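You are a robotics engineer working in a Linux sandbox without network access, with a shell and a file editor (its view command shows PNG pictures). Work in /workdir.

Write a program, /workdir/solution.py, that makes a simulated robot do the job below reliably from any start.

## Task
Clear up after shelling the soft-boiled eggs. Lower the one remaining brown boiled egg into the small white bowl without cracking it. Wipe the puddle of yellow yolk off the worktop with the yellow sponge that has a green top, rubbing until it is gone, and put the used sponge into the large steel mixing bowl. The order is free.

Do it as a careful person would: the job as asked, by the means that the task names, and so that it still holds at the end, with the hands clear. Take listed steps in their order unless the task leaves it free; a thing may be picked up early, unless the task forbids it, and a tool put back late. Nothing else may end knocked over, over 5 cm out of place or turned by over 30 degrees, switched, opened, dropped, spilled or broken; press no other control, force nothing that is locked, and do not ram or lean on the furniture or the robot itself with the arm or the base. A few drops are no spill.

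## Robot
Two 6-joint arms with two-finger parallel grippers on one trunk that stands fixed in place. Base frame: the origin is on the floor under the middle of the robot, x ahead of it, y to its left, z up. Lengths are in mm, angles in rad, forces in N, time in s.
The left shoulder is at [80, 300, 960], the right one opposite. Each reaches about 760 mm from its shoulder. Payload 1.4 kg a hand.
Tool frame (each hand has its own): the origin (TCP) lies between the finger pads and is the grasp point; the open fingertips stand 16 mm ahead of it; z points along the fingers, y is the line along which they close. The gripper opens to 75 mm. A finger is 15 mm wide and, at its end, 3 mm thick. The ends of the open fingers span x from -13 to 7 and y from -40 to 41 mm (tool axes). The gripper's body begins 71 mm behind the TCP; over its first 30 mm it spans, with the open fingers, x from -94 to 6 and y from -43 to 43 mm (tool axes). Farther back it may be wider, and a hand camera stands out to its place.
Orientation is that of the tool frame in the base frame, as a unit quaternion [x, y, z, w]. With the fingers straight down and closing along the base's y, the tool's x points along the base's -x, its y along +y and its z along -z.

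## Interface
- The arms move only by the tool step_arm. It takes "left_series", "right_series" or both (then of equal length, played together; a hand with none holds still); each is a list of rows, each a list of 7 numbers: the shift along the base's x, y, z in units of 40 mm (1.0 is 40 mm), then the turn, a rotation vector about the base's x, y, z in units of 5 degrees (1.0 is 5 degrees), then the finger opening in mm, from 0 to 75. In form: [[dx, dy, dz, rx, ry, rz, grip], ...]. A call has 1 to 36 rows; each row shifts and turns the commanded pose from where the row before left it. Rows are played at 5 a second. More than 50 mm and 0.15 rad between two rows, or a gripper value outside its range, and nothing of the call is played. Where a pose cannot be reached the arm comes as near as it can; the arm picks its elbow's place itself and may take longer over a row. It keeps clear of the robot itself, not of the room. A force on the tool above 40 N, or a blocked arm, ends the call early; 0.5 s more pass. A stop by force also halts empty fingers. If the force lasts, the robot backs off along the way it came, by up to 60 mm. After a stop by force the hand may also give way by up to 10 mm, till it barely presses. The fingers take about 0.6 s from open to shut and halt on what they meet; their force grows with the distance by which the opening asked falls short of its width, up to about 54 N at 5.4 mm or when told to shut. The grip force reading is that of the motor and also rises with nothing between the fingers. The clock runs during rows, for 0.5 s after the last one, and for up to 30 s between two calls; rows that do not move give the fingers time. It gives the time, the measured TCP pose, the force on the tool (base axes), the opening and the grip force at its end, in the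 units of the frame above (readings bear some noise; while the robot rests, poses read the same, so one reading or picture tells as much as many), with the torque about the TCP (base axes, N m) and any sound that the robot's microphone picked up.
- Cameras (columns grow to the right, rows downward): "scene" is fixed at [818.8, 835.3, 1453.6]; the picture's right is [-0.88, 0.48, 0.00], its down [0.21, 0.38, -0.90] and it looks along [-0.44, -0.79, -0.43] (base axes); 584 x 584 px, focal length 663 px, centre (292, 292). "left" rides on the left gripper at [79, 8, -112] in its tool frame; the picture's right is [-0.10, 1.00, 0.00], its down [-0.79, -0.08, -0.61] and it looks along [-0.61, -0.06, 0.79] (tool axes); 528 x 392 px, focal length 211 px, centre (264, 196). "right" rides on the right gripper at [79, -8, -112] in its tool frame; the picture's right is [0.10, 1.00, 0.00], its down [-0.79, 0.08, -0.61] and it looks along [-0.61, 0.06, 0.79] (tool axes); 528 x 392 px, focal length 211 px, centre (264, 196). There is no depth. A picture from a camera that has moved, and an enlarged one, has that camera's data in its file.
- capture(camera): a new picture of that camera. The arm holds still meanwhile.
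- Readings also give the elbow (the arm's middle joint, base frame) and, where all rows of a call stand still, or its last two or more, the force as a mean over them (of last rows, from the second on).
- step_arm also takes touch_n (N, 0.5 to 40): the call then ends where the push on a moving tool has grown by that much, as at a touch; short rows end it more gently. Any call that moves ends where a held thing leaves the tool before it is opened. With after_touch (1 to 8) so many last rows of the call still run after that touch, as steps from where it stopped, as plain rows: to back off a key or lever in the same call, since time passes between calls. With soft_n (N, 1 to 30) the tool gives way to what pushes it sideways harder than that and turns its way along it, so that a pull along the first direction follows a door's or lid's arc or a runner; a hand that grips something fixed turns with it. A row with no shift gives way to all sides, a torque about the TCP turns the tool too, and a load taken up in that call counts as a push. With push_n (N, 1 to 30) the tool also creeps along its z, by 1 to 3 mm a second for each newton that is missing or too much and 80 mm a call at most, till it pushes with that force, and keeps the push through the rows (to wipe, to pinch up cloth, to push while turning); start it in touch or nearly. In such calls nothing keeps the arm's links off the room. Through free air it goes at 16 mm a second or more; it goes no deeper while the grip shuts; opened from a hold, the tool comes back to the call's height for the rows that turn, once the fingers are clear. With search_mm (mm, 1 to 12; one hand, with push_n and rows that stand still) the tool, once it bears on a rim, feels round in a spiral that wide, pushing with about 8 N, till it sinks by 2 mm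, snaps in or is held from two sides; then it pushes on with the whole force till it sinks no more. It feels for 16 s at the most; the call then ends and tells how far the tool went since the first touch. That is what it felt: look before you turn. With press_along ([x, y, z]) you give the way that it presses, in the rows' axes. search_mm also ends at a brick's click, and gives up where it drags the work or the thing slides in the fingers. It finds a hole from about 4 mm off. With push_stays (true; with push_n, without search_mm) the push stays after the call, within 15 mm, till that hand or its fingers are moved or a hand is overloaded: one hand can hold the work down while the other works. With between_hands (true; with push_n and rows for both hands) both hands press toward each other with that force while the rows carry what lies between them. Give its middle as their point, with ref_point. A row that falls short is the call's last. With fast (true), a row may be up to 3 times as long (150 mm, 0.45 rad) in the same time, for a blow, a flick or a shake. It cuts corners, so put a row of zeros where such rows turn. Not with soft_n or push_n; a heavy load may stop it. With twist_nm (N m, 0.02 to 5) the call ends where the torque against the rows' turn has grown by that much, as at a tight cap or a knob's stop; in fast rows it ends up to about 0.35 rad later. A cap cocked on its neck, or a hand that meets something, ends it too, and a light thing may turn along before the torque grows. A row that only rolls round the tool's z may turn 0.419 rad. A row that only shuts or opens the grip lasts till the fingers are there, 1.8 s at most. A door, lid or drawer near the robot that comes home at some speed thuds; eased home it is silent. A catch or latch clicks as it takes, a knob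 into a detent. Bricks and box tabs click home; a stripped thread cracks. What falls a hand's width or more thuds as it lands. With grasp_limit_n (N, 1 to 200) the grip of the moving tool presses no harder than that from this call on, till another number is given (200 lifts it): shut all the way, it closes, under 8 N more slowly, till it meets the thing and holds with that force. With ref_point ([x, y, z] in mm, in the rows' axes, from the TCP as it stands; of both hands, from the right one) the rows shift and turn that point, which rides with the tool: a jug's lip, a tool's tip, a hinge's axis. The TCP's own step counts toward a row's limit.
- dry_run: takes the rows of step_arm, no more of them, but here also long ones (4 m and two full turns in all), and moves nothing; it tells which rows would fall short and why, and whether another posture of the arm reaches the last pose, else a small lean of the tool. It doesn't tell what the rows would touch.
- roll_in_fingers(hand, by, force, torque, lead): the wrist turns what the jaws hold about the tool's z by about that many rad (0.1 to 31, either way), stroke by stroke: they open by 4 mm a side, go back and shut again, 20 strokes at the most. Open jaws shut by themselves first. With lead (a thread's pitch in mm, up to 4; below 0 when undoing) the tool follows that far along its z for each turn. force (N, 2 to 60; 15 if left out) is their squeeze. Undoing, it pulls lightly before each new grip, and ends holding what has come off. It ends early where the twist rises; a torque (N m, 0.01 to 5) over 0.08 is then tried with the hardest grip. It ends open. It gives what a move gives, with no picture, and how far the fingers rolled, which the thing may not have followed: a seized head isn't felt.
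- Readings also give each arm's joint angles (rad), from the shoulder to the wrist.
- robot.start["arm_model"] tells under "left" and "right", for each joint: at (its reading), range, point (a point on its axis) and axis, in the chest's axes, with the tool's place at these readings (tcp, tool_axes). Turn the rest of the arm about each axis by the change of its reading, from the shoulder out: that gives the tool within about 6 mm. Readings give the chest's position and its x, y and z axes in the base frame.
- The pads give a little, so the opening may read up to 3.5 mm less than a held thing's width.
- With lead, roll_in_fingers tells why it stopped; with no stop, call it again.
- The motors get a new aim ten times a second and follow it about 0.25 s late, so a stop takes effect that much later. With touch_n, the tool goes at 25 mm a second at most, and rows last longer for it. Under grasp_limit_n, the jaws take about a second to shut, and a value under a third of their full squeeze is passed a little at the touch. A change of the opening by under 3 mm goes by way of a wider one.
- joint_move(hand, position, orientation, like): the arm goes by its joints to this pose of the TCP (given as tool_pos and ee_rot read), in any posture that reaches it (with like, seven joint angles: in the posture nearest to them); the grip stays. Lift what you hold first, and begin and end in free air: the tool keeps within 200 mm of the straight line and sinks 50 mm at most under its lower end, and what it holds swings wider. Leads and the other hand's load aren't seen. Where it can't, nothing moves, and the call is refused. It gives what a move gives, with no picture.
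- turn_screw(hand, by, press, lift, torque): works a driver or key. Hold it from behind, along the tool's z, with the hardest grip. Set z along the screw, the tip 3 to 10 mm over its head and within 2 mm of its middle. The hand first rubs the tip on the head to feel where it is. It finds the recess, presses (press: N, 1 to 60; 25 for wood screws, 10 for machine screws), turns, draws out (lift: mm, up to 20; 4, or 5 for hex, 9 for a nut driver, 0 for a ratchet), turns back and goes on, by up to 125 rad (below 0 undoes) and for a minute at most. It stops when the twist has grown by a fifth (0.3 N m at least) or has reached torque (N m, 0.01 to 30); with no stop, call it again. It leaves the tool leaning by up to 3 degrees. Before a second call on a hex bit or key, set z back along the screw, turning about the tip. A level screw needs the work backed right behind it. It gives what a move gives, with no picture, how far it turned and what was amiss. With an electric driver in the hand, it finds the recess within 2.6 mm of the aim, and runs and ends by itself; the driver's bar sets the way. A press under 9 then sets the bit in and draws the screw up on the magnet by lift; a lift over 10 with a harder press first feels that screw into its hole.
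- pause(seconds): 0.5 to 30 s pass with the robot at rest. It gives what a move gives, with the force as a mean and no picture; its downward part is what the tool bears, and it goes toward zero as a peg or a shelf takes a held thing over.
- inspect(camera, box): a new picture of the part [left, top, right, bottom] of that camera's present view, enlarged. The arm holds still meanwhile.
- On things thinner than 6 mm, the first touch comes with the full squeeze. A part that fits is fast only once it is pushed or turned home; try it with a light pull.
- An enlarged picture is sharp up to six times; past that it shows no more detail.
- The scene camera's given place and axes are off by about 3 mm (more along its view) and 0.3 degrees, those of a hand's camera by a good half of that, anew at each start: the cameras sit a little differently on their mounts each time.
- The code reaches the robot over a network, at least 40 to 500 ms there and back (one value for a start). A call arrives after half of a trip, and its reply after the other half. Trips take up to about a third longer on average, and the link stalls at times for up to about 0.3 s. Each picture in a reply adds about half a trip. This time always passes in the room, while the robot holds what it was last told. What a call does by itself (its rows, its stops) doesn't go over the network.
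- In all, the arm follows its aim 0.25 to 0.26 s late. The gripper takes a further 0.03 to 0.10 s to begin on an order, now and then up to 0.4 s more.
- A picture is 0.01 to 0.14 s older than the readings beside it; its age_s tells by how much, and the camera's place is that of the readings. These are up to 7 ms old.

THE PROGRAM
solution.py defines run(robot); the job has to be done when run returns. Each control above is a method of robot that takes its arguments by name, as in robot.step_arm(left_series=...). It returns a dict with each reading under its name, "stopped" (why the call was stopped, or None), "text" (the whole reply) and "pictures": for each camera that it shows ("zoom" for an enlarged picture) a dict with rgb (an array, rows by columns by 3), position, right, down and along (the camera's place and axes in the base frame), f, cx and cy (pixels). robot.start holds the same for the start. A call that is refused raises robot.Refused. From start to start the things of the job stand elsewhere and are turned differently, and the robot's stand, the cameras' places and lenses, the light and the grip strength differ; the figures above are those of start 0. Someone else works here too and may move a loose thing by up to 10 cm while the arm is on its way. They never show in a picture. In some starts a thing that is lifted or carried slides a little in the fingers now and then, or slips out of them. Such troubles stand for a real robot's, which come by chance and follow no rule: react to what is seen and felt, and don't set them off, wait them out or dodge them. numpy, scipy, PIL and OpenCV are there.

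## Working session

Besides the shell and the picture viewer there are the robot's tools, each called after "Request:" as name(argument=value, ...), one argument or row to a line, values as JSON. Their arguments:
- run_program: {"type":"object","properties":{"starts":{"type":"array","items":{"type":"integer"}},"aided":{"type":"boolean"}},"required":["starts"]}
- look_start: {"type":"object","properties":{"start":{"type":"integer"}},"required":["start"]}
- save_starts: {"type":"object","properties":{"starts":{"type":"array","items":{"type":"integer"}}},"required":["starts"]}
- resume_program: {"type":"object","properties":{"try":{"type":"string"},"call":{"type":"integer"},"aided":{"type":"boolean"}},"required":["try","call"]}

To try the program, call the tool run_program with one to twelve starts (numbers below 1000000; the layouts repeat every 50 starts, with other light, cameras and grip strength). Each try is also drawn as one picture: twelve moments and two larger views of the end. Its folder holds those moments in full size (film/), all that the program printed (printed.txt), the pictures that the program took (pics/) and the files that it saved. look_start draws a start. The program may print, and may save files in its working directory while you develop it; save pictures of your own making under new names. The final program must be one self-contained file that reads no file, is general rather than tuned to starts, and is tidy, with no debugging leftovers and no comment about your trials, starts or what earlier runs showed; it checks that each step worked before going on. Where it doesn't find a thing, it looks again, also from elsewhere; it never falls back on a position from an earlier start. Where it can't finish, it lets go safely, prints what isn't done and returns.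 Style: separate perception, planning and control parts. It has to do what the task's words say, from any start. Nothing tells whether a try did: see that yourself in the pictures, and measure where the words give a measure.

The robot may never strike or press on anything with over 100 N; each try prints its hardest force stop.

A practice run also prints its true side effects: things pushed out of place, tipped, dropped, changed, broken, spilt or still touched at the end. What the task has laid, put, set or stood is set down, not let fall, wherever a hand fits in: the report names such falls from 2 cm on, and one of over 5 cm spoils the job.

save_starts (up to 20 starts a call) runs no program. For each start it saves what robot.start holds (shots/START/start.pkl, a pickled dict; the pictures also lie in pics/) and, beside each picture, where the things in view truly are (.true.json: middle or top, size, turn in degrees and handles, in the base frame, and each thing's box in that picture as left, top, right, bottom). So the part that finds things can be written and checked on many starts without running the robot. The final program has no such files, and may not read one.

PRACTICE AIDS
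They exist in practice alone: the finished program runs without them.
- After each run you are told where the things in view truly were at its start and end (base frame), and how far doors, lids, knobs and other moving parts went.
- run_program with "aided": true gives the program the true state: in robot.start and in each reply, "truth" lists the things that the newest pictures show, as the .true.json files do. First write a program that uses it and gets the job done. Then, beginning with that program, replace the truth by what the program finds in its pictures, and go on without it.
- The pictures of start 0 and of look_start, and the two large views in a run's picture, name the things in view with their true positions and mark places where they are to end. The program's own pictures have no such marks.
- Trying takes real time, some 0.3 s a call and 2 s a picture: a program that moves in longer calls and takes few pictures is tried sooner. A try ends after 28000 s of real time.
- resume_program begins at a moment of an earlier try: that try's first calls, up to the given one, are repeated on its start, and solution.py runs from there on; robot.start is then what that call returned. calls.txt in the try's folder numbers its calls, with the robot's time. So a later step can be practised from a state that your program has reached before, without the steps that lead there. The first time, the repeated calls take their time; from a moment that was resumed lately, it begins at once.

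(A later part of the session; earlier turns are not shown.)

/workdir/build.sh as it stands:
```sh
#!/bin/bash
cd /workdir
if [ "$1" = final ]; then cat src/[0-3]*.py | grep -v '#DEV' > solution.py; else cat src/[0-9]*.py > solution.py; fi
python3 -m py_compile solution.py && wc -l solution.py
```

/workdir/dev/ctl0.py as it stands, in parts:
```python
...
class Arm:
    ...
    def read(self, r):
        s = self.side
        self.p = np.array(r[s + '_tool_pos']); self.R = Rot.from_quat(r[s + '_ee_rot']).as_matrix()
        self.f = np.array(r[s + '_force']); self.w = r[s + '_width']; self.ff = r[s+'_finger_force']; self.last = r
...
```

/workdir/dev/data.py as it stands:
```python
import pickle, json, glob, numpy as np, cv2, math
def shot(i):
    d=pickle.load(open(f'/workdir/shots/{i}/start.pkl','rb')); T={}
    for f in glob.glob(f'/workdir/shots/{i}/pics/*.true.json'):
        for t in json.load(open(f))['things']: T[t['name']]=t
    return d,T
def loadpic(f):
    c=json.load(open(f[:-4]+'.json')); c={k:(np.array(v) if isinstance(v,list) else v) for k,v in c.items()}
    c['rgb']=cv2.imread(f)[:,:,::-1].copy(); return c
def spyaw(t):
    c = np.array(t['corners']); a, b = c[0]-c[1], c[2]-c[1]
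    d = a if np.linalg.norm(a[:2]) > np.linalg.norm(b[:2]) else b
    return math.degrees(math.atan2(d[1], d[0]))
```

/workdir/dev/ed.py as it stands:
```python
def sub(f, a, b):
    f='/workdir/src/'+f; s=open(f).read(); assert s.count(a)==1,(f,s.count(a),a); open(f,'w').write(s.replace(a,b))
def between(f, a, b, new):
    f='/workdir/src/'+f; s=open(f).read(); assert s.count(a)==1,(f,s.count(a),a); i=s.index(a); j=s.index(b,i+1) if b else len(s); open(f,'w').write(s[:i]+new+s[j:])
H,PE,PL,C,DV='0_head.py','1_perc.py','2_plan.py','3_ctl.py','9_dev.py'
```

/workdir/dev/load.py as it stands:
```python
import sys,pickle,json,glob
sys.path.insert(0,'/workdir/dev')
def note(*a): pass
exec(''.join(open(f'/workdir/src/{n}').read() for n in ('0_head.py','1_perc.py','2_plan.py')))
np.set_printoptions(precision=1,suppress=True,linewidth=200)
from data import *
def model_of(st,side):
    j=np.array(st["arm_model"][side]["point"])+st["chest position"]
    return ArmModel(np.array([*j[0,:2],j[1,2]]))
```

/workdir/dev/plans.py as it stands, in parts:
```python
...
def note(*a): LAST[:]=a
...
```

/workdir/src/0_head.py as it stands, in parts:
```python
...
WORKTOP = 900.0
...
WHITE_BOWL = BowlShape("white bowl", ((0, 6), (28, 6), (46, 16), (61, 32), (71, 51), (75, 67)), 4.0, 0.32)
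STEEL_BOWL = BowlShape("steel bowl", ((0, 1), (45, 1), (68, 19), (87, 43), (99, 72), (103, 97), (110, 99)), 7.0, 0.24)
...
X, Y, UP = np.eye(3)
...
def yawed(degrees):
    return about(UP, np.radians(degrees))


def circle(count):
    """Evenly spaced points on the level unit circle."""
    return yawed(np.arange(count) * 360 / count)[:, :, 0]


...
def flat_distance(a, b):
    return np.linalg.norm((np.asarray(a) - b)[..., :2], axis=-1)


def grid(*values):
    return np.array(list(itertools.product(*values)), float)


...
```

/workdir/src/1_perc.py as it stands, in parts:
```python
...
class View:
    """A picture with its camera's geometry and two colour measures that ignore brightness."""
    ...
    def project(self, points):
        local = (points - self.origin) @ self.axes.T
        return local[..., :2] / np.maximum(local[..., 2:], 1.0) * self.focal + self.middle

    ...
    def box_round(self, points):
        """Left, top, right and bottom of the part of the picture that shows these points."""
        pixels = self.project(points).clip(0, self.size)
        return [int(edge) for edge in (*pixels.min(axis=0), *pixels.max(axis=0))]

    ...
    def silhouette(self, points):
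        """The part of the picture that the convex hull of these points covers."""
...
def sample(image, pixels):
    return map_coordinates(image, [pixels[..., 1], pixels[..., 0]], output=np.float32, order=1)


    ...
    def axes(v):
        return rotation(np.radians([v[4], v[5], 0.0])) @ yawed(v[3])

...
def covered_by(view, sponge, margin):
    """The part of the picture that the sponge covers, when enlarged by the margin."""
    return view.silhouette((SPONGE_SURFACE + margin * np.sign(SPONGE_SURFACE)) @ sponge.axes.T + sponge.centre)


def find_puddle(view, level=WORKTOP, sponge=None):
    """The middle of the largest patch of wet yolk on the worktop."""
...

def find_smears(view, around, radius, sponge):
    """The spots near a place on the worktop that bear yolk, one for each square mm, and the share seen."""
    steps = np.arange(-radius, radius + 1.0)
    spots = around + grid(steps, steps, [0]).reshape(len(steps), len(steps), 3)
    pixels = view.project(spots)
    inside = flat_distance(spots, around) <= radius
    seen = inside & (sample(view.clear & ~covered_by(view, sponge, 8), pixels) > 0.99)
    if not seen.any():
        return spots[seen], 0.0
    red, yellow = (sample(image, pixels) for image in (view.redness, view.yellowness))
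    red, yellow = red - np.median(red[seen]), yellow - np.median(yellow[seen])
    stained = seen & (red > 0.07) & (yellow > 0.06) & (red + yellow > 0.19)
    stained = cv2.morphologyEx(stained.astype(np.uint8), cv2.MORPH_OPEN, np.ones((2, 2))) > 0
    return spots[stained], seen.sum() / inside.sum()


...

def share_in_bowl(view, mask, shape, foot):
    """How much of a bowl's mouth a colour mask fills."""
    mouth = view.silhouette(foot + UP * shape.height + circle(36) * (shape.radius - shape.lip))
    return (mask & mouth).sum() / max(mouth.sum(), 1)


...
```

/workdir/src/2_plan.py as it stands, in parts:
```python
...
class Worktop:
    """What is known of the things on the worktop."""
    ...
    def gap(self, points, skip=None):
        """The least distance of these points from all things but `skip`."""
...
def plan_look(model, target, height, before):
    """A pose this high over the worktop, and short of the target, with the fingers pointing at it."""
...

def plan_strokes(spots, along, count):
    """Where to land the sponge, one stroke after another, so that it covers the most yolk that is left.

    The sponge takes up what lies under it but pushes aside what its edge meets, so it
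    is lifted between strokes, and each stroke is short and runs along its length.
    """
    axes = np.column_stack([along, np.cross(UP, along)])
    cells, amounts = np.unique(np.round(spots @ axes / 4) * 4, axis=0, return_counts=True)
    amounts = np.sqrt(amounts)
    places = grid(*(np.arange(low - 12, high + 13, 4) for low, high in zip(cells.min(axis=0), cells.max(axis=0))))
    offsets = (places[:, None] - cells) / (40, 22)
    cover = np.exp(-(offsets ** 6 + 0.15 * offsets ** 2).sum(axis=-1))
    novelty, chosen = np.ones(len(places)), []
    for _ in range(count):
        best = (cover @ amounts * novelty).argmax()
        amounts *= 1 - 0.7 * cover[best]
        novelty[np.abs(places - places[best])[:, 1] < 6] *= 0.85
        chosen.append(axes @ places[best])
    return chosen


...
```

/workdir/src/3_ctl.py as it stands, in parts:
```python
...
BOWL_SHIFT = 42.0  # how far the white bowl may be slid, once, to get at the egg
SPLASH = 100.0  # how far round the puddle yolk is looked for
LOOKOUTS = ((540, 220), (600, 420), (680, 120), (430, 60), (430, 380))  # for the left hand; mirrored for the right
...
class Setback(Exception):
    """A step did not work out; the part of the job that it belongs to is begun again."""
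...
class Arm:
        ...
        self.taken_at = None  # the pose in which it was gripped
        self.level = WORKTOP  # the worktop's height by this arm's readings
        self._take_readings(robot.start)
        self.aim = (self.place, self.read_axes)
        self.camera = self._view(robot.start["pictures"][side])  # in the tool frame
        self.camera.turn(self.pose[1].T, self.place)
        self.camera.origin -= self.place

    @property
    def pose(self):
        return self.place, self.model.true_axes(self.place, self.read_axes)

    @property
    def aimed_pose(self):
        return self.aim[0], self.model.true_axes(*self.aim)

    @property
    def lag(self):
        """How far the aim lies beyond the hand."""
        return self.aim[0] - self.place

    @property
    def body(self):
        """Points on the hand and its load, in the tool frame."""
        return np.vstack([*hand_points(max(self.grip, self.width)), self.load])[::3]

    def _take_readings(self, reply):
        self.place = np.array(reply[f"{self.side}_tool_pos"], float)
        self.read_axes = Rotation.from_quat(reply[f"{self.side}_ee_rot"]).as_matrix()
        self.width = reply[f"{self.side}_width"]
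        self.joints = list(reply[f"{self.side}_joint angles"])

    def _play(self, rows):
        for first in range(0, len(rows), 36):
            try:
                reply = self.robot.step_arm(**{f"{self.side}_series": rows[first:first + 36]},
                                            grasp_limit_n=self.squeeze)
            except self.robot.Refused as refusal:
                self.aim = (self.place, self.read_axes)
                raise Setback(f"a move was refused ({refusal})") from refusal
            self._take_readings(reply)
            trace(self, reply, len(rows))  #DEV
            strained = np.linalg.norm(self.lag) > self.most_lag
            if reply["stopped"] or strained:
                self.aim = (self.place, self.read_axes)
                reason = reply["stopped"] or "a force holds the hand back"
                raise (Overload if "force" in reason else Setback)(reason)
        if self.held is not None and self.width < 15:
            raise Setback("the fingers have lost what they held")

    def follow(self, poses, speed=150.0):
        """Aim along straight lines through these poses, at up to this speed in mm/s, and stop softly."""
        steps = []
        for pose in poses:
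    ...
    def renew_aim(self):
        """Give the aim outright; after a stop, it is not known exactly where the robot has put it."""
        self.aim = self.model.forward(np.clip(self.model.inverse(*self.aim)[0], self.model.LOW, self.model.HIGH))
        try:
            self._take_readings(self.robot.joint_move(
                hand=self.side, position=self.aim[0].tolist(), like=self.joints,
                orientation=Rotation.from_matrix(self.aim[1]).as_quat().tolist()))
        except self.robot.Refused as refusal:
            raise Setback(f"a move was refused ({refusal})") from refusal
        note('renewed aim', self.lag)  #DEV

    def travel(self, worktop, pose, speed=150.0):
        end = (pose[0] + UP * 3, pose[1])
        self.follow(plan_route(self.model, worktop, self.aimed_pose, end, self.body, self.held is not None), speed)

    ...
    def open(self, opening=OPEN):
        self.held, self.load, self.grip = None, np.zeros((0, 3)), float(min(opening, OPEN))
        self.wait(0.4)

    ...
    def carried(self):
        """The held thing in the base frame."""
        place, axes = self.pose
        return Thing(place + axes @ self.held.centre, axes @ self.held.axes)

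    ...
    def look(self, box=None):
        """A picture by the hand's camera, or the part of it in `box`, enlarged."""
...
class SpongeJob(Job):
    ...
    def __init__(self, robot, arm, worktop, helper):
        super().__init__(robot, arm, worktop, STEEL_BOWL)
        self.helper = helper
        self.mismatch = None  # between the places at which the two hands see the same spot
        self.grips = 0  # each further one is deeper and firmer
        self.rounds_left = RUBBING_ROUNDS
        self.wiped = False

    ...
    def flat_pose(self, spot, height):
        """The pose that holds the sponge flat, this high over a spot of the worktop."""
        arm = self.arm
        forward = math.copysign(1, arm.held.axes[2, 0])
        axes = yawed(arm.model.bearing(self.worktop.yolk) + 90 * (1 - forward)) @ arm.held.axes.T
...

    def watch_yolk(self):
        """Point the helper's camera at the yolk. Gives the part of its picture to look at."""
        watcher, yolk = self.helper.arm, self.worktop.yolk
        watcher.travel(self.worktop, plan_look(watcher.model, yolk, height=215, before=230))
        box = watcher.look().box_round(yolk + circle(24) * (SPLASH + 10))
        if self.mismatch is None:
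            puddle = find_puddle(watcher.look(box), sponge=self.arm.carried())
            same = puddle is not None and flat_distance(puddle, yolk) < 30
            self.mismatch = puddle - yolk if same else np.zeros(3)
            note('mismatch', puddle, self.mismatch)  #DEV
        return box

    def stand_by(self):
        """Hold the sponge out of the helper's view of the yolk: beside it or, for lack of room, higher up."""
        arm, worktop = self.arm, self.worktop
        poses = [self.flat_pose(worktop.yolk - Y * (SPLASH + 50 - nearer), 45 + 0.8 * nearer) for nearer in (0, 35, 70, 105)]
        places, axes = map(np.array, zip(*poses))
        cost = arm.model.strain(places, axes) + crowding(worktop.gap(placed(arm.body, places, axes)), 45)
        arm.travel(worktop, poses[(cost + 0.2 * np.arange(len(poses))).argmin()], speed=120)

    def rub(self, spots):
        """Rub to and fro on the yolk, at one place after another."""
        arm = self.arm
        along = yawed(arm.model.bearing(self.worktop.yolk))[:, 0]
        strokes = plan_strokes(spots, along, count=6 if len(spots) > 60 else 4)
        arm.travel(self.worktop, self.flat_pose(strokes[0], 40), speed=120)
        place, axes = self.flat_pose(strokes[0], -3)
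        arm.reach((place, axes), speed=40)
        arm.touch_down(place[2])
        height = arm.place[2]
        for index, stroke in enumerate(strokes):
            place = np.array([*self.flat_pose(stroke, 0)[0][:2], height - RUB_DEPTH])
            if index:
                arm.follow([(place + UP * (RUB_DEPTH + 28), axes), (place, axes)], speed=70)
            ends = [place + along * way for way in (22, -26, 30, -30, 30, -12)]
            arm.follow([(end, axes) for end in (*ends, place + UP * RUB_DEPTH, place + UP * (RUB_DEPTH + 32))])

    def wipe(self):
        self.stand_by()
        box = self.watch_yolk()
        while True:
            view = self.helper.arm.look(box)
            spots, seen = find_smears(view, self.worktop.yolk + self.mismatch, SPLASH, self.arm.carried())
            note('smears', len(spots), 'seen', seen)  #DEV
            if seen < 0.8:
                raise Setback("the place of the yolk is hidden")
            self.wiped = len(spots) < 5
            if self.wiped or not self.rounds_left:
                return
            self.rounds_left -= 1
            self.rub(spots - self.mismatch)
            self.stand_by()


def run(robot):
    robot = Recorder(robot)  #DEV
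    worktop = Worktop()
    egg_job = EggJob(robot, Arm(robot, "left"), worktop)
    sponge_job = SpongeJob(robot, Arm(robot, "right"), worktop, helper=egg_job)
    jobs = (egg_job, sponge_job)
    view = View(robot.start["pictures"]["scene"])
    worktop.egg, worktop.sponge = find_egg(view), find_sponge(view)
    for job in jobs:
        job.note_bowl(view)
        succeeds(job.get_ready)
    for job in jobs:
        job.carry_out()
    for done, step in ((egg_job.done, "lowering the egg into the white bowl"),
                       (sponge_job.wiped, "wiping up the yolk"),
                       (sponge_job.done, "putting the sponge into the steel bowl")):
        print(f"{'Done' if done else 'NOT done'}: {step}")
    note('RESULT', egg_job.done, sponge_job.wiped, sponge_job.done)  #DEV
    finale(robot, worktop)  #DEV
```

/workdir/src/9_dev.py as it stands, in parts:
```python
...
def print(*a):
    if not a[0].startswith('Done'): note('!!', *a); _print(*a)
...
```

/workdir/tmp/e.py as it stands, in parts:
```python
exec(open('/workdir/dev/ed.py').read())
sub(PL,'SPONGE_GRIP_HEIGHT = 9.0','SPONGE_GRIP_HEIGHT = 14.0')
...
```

View /workdir/m.png

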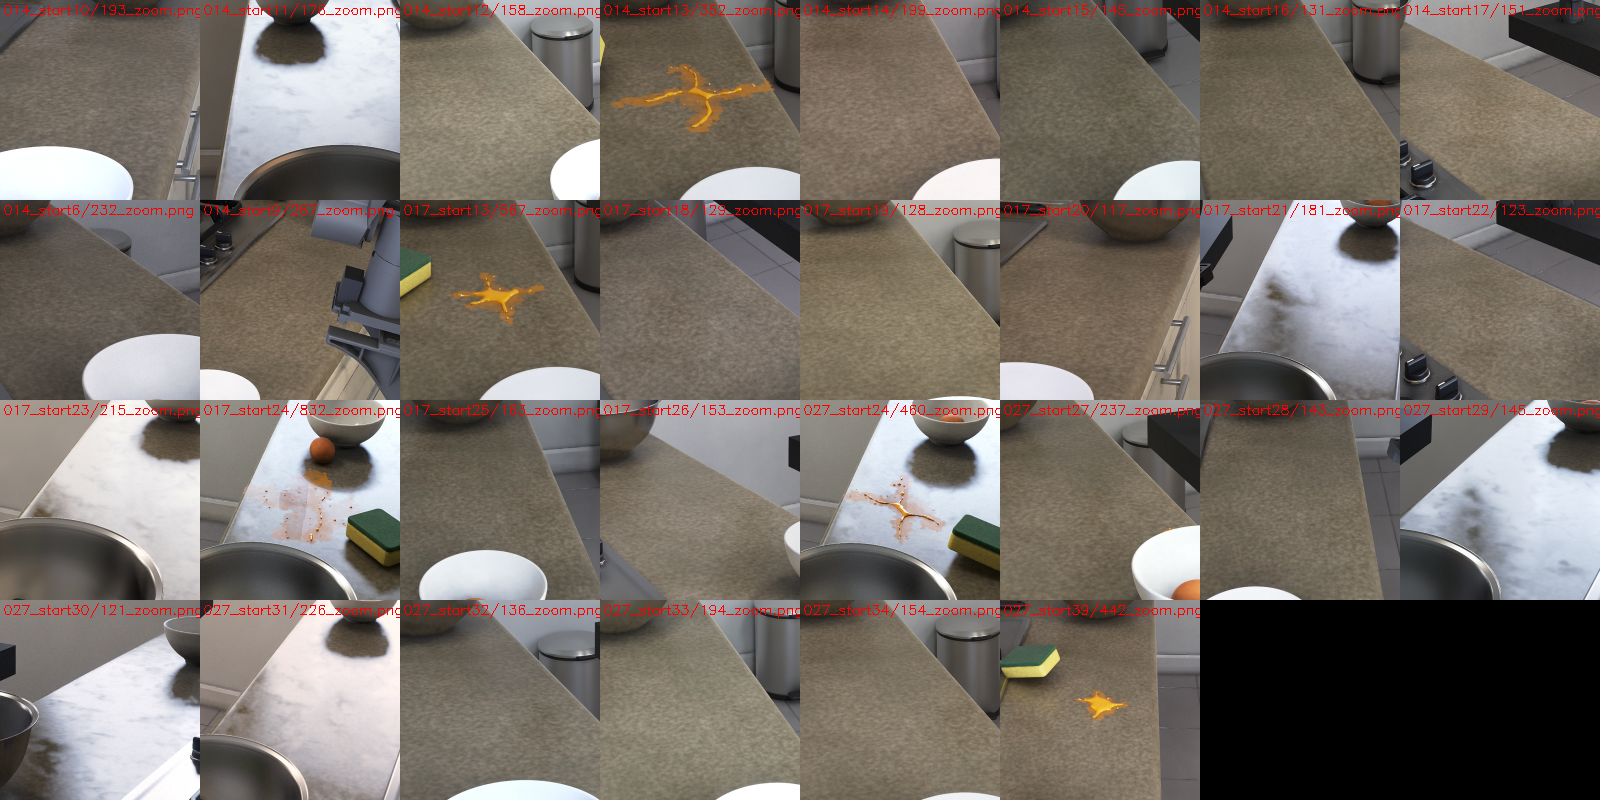

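```bash
cd /workdir && cat > lands.py <<'E'
import sys,re,glob,numpy as np
num=lambda s:np.array([float(x) for x in re.findall(r'-?\d+\.?\d*',s)])
for r in sys.argv[1:]:
  for d in sorted(glob.glob(f'runs/{r}_*'),key=lambda d:int(d.split('start')[1])):
    L=open(d+'/log.txt').read().split('\n')
    y=[l for l in L if l.startswith('yolk [')]; m=[l for l in L if l.startswith('mismatch')]
    i=[k for k,l in enumerate(L) if 'reach<rub' in l]
    if not(y and m and i): continue
    sc=num(y[0])[:2]; l=L[i[0]+1]; t=num(l.split('|')[1])[:2]; h=np.radians(float(re.search(r' h(-?\d+)',l)[1]))
    e=t-sc; last=[l for l in L if 'rub<wipe' in l][-1]
    print(d[5:],'along %.0f side %.0f'%(e@[np.cos(h),np.sin(h)],e@[-np.sin(h),np.cos(h)]),'mis',num(m[0])[-3:-1],'last lag',re.search(r'lag (\[.*?\])',last)[1],[int(l.split()[1]) for l in L if l.startswith('smears')])
E
python3 lands.py 014 017 027; grep -n -E "^yolk|mismatch|smears|touch_down" runs/027_start31/log.txt | grep -v " l " | cut -c1-150 | awk '/smears|yolk|mism/{print; n=0; next} {if(n++==0)print}'; grep -E "rub<wipe" runs/027_start31/log.txt | tail -21 | cut -c1-140
```

```text
014_start6 along 10 side 2 mis [-13.9   4.9] last lag [-1  6 -3] [3836, 51, 42, 20, 22, 20, 26, 0]
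014_start9 along 1 side -12 mis [-9.1  4.6] last lag [ 7  4 -3] [2645, 870, 59, 90, 41, 38, 23, 27, 22, 0]
014_start10 along 14 side 2 mis [-12.4 -11.7] last lag [2 2 0] [4062, 233, 6, 7, 0]
014_start12 along 5 side 11 mis [ 3.5 -8.1] last lag [2 1 8] [3679, 20, 21, 0]
014_start14 along -1 side -6 mis [  1.5 -13.9] last lag [-2  3 -1] [2688, 860, 20, 0]
014_start15 along 1 side -5 mis [-5.1 -1.8] last lag [ 4 -1 -1] [2697, 46, 23, 0]
014_start16 along 0 side 6 mis [ 7.7 -3.5] last lag [-1 -2 -5] [3846, 44, 0]
014_start17 along -17 side -6 mis [-8.6 13.5] last lag [-3  1  2] [2591, 45, 23, 0]
017_start18 along -4 side -0 mis [-1.6 -5.5] last lag [ 0  2 -3] [2816, 0]
017_start19 along 2 side -10 mis [  7.7 -25.1] last lag [ 1 -1 -3] [2803, 0]
017_start20 along -19 side 1 mis [0.9 8.8] last lag [ 2  0 11] [3419, 0]
017_start22 along -11 side -13 mis [3.9 5.4] last lag [ 3  0 -2] [2882, 0]
017_start25 along 5 side 6 mis [1.6 1.8] last lag [-2  0 -6] [2820, 358, 0]
017_start26 along -22 side -16 mis [5.7 2.2] last lag [-2  2 -2] [2716, 220, 0]
027_start27 along -17 side -31 mis [0. 0.] last lag [ 0 12 -1] [2992, 3430, 1446, 495, 357, 248, 100, 0]
027_start28 along 14 side -6 mis [-0.9  1.9] last lag [ 2 -6  1] [2527, 74, 0]
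027_start32 along 2 side 4 mis [  4.  -11.3] last lag [-5  3 -2] [2942, 21, 0]
027_start33 along -0 side -6 mis [ 8.  -2.8] last lag [-1 -3 -3] [2918, 1036, 85, 0]
027_start34 along 1 side -12 mis [-10.2  14.5] last lag [ 2 -1 -5] [2462, 45, 0]
69:yolk None [549.  -73.2 900. ]
104:mismatch [559.4 -78.1 900. ] [10.5 -4.9  0. ]
106:smears 4840 seen 1.00
109:112 r shift<touch_down 5 [542.4 -65.4 922.9] h25 t52 lag [ -5  -1 -15] F5 w45.2 6.2 | [541 -66 917] y26 933.0 tool [6 0 2] 
124:smears 1113 seen 1.00
127:174 r shift<touch_down 5 [ 559.1 -151.2  923.1] h25 t52 lag [ -4   1 -13] F3 w45.2 6.3 | [ 557 -152  917] y25 933.0 tool [6 0 2] 
142:smears 63 seen 1.00
145:241 r shift<touch_down 5 [514.7 -51.5 923.2] h25 t52 lag [ -2   2 -15] F4 w45.2 5.9 | [513 -51 917] y26 933.0 tool [6 1 3] 
160:smears 41 seen 1.00
163:310 r shift<touch_down 4 [557.   21.4 922.5] h25 t52 lag [ -4   3 -15] F4 w45.2 6.8 | [556  22 916] y26 932.0 tool [6 1 3] 
174:smears 48 seen 1.00
177:358 r shift<touch_down 4 [563.   24.5 922.7] h25 t52 lag [ -3   4 -15] F4 w45.2 6.2 | [563  25 916] y25 933.0 tool [5 0 4] 
188:smears 38 seen 1.00
191:409 r shift<touch_down 4 [559.9  22.7 923.5] h25 t52 lag [ -2   7 -15] F5 w45.2 5.1 | [560  24 917] y26 933.0 tool [5 1 5] 
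203:smears 21 seen 1.00
206:460 r shift<touch_down 4 [603.2 -91.1 923.2] h25 t52 lag [ -2  10 -15] F3 w45.2 5.8 | [603 -91 917] y25 933.0 tool [5 0 4] 
217:smears 0 seen 1.00
232:519 r shift<touch_down 5 [ 562.3 -462.7  927.7] h-18 t35 lag [ -1  14 -16] F6 w45.2 6.1 | [ 561 -464  922] y-18 943.0 tool [ 4 -2  4] 
367 r rub<wipe 35 [556.5  14.  951.2] h25 t50 lag [4 8 3] F6 w45.2 5.8 | [556  16 942] y25 959.0 tool [7 2 6] 
370 r rub<wipe 15 [598.5 -93.4 922.6] h25 t52 lag [  0   5 -19] F3 w45.2 6.3 | [597 -91 917] y25 933.0 tool [5 3 3] 
378 r rub<wipe 33 [594.  -96.6 949.1] h25 t50 lag [4 8 5] F9 w45.2 5.9 | [593 -94 940] y25 958.0 tool [7 3 6] 
381 r rub<wipe 15 [557.8  24.  923.4] h25 t52 lag [ -1   5 -20] F5 w45.2 5.6 | [557  25 917] y26 933.0 tool [5 1 4] 
389 r rub<wipe 35 [553.5  20.8 951.7] h25 t50 lag [3 8 2] F2 w45.2 6.5 | [553  23 942] y26 959.0 tool [7 2 7] 
392 r rub<wipe 15 [594.9 -86.2 923.1] h25 t52 lag [  0   5 -19] F4 w45.2 6.0 | [594 -83 917] y25 933.0 tool [5 3 4] 
400 r rub<wipe 33 [590.  -89.5 947.6] h25 t50 lag [5 8 6] F4 w45.2 5.8 | [589 -87 939] y26 957.0 tool [6 3 6] 
418 r rub<wipe 34 [552.4  10.4 949.3] h25 t50 lag [ 4 10  4] F5 w45.2 5.3 | [552  12 940] y25 957.0 tool [7 2 6] 
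422 r rub<wipe 15 [600.5 -99.  922.6] h25 t52 lag [ -1   7 -19] F3 w45.2 6.6 | [599 -96 917] y25 933.0 tool [4 3 3] 
429 r rub<wipe 33 [ 595.9 -101.9  947.3] h25 t50 lag [ 4 10  6] F3 w45.2 5.9 | [ 595 -100  938] y25 956.0 tool [7 2 6] 
433 r rub<wipe 15 [564.9   6.4 923.3] h25 t52 lag [ -1   8 -20] F5 w45.2 6.1 | [565   7 917] y26 933.0 tool [5 0 4] 
440 r rub<wipe 35 [560.4   3.6 952.1] h25 t50 lag [ 3 11  2] F5 w45.2 5.6 | [560   6 942] y25 960.0 tool [7 2 7] 
444 r rub<wipe 14 [597.5 -92.4 922.7] h25 t52 lag [ -1   8 -19] F4 w45.2 6.2 | [596 -90 917] y25 933.0 tool [5 3 3] 
451 r rub<wipe 33 [591.6 -95.5 947.9] h25 t49 lag [ 5 11  6] F4 w45.2 5.7 | [591 -93 939] y25 957.0 tool [6 2 6] 
468 r rub<wipe 33 [ 596.7 -102.7  951.8] h25 t50 lag [ 3 11  3] F8 w45.2 5.8 | [ 597 -101  943] y25 961.0 tool [6 1 6] 
470 r rub<wipe 7 [598.3 -95.1 922.8] h25 t52 lag [ -2  10 -18] F3 w45.2 5.5 | [598 -95 917] y25 933.0 tool [5 0 3] 
477 r rub<wipe 33 [593.5 -97.2 950.5] h25 t50 lag [ 3 12  4] F6 w45.2 6.4 | [594 -96 942] y25 960.0 tool [6 1 6] 
479 r rub<wipe 8 [ 604.7 -108.5  923. ] h25 t52 lag [ -2   9 -19] F3 w45.2 6.2 | [ 604 -105  917] y25 934.0 tool [4 3 4] 
487 r rub<wipe 33 [ 599.8 -112.   950. ] h25 t50 lag [ 3 13  4] F4 w45.2 6.2 | [ 600 -110  941] y26 959.0 tool [6 2 7] 
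489 r rub<wipe 7 [ 601.9 -103.5  923.3] h25 t52 lag [ -2  11 -19] F4 w45.2 5.8 | [ 602 -103  917] y26 934.0 tool [5 0 4] 
496 r rub<wipe 33 [ 596.5 -104.7  950.1] h25 t50 lag [ 3 13  4] F1 w45.2 5.5 | [ 597 -103  941] y25 959.0 tool [6 1 7] 
```

```bash
cd /workdir && python3 - <<'E'
exec(open('dev/ed.py').read())
between(PE,'def find_smears(','''    red, yellow = (sample(image''','''def find_smears(view, centres, radius, covered):
    """The spots round these places on the worktop that bear yolk, one for each square mm, and the share seen.

    The first place is the puddle's. Farther than `radius` in front of it, the worktop ends.
    """
    low, high = centres.min(axis=0) - radius, centres.max(axis=0) + radius
    xs, ys = np.arange(centres[0, 0] - radius, high[0]), np.arange(low[1], high[1])
    spots = grid(xs, ys, [centres[0, 2]]).reshape(len(xs), len(ys), 3)
    pixels = view.project(spots)
    inside = np.any([flat_distance(spots, centre) <= radius for centre in centres], axis=0)
    seen = inside & (sample(view.clear & ~covered, pixels) > 0.99)
    if not seen.any():
        return spots[seen], 0.0
''')
sub(PE,'''def share_in_bowl(''','''def covered_by_bowl(view, shape, foot):
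    """The part of the picture that a bowl covers, with a margin."""
    return view.silhouette(np.vstack([foot + UP * height + circle(24) * (radius + 12) for radius, height in shape.wall]))


def share_in_bowl(''')
sub(PL,'def plan_strokes(spots, along, count):','def plan_strokes(worktop, spots, along, count):')
sub(PL,'''    novelty, chosen = np.ones(len(places)), []
''','''    room = worktop.gap((places @ axes.T + UP * WORKTOP)[:, None] + np.outer((-110, -50, 0, 40), along))
    appeal, chosen = (room / 45).clip(0.01, 1) ** 8, []
''')
sub(PL,'best = (cover @ amounts * novelty).argmax()','best = (cover @ amounts * appeal).argmax()')
sub(PL,'novelty[np.abs(places - places[best])','appeal[np.abs(places - places[best])')
sub(C,'SPLASH = 100.0  # how far round the puddle yolk is looked for','SPLASH = 100.0  # how far round the puddle, and round each stroke of the sponge, yolk is looked for')
sub(C,'''        self.grips = 0  # each''','''        self.strokes = []  # where the sponge has been landed
        self.grips = 0  # each''')
between(C,'    def watch_yolk(self):','''        places, axes = map(np.array''','''    @property
    def soiled(self):
        """The places round which yolk may lie."""
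        return np.array([self.worktop.yolk, *self.strokes]) * (1, 1, 0) + UP * WORKTOP

    def look_at_yolk(self):
        """An enlarged picture, by the helper's camera, of where yolk may lie."""
        watcher = self.helper.arm
        return watcher.look(watcher.look().box_round(np.vstack(self.soiled[:, None] + circle(24) * (SPLASH + 25))))

    def watch_yolk(self):
        """Point the helper's camera at the yolk."""
        watcher, yolk = self.helper.arm, self.worktop.yolk
        watcher.travel(self.worktop, plan_look(watcher.model, yolk, height=215, before=230))
        if self.mismatch is None:
            puddle = find_puddle(self.look_at_yolk(), sponge=self.arm.carried())
            same = puddle is not None and flat_distance(puddle, yolk) < 70
            self.mismatch = puddle - yolk if same else np.zeros(3)
            note('mismatch', puddle, self.mismatch)  #DEV

    def yolk_left(self):
        """The spots that still bear yolk."""
        view = self.look_at_yolk()
        covered = covered_by(view, self.arm.carried(), 8 + np.linalg.norm(self.mismatch) / 2)
        for shape, foot in self.worktop.bowls.items():
            covered |= covered_by_bowl(view, shape, foot)
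        spots, seen = find_smears(view, self.soiled + self.mismatch, SPLASH, covered)
        note('smears', len(spots), 'seen', seen)  #DEV
        if seen < 0.75:
            raise Setback("the place of the yolk is hidden")
        return spots - self.mismatch

    def stand_by(self):
        """Hold the sponge out of the helper's view of the yolk: beside it or, for lack of room, higher up."""
        arm, worktop = self.arm, self.worktop
        beside = np.array([worktop.yolk[0], self.soiled[:, 1].min() - SPLASH - 40, WORKTOP])
        poses = [self.flat_pose(beside + Y * nearer, 45 + 0.7 * nearer) for nearer in range(0, 161, 32)]
''')
sub(C,'''0.2 * np.arange(len(poses))).argmin()], speed=120)
''','''0.2 * np.arange(len(poses))).argmin()], speed=120)
        arm.renew_aim()
''')
sub(C,'''        strokes = plan_strokes(spots, along, count=6 if len(spots) > 60 else 4)
''','''        strokes = plan_strokes(self.worktop, spots, along, count=6 if len(spots) > 60 else 4)
        self.strokes += strokes
''')
between(C,'    def wipe(self):','\n\ndef run(robot)','''    def wipe(self):
        self.stand_by()
        self.watch_yolk()
        while True:
            spots = self.yolk_left()
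            self.wiped = len(spots) < 5
            if self.wiped or not self.rounds_left:
                return
            self.rounds_left -= 1
            self.rub(spots)
            self.stand_by()
''')
sub(C,'''"""Give the aim outright; after a stop, it is not known exactly where the robot has put it."""''','''"""Give the aim outright; after a stop or many steps, it is not known exactly where the robot has it."""''')
E
cat dev/dists.py | head -20; python3 dev/dists.py 2>&1 | tail -12 | cut -c1-250
```

```text
exec(open('/workdir/dev/load.py').read())
out=[]
for s in range(40):
    st,T=shot(s); c=lambda n:np.array(T[n]['centre']) if n in T else np.full(3,np.nan)
    e,b,sp,sb=c('boiled egg'),c('cereal bowl'),c('sponge'),c('steel mixing bowl')
    m=model_of(st,'left'); w=Worktop(); w.egg=Thing(e+UP,yawed(110)); w.bowls[WHITE_BOWL]=b*(1,1,0)+UP*900
    (p,a),cost=plan_egg_grasp(m,w,tool_axes(15,15))
    print(s,'egg',e[:2],'d',int(flat_distance(e,b)),'dir',int(math.degrees(math.atan2(*(b-e)[1::-1]))),'cost %.1f strain %.1f gap %.0f'%(cost,m.strain(p,a),w.gap(placed(np.vstack(hand_points(75)),p,a),w.egg)),'| sponge-steel',np.round(flat_distance(sp,sb)))
28 egg [460. 187.] d 221 dir 76 cost 2.5 strain 0.0 gap 73 | sponge-steel 252.0
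29 egg [460. 187.] d 207 dir 83 cost 2.5 strain 0.0 gap 47 | sponge-steel 303.0
30 egg [560. 187.] d 172 dir 74 cost 2.7 strain 0.0 gap 31 | sponge-steel 288.0
31 egg [560.  87.] d 202 dir 88 cost 2.5 strain 0.1 gap 39 | sponge-steel 299.0
32 egg [460.  87.] d 247 dir 70 cost 2.0 strain 0.0 gap 97 | sponge-steel 218.0
33 egg [610. 137.] d 218 dir 87 cost 3.3 strain 0.0 gap 59 | sponge-steel 244.0
34 egg [560. 187.] d 252 dir 77 cost 2.6 strain 0.0 gap 92 | sponge-steel 340.0
35 egg [560.  87.] d 169 dir 82 cost 3.4 strain 0.1 gap 25 | sponge-steel 301.0
36 egg [510. 137.] d 236 dir 81 cost 2.3 strain 0.0 gap 65 | sponge-steel 249.0
37 egg [460. 187.] d 166 dir 73 cost 2.6 strain 0.0 gap 31 | sponge-steel 294.0
38 egg [560. 187.] d 187 dir 74 cost 2.6 strain 0.0 gap 44 | sponge-steel 241.0
39 egg [560. 187.] d 260 dir 80 cost 2.6 strain 0.0 gap 93 | sponge-steel 332.0
```

```bash
cd /workdir && ./build.sh && python3 - <<'E'
exec(open('dev/load.py').read())
w=Worktop(); w.bowls[STEEL_BOWL]=np.array([420,-330,900.]); w.bowls[WHITE_BOWL]=np.array([440,330,900.])
sp=np.array([400,0,900.])+grid(np.arange(-25,25),np.arange(-25,25),[0])
print(plan_strokes(w,sp,yawed(40)[:,0],6))
p=pickle.load(open('runs/027_start27/view22.pkl','rb')); v=View(p)
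import time;t=time.time()
s,seen=find_smears(v,np.array([[407,-36,900.],[370,40,900]]+[[400,0,900]]*40),100,covered_by_bowl(v,STEEL_BOWL,w.bowls[STEEL_BOWL])); print(len(s),seen,s.mean(0),time.time()-t)
E
```

```text
1759 solution.py
[array([397.4,  -0.7,   0. ]), array([405.6,  -4.3,   0. ]), array([392.8,  11.1,   0. ]), array([407.7, -13. ,   0. ]), array([387.6,  17.2,   0. ]), array([412.9, -19.1,   0. ])]
287 0.9198316957991093 [350.5  95.7 900. ] 0.14534592628479004
```

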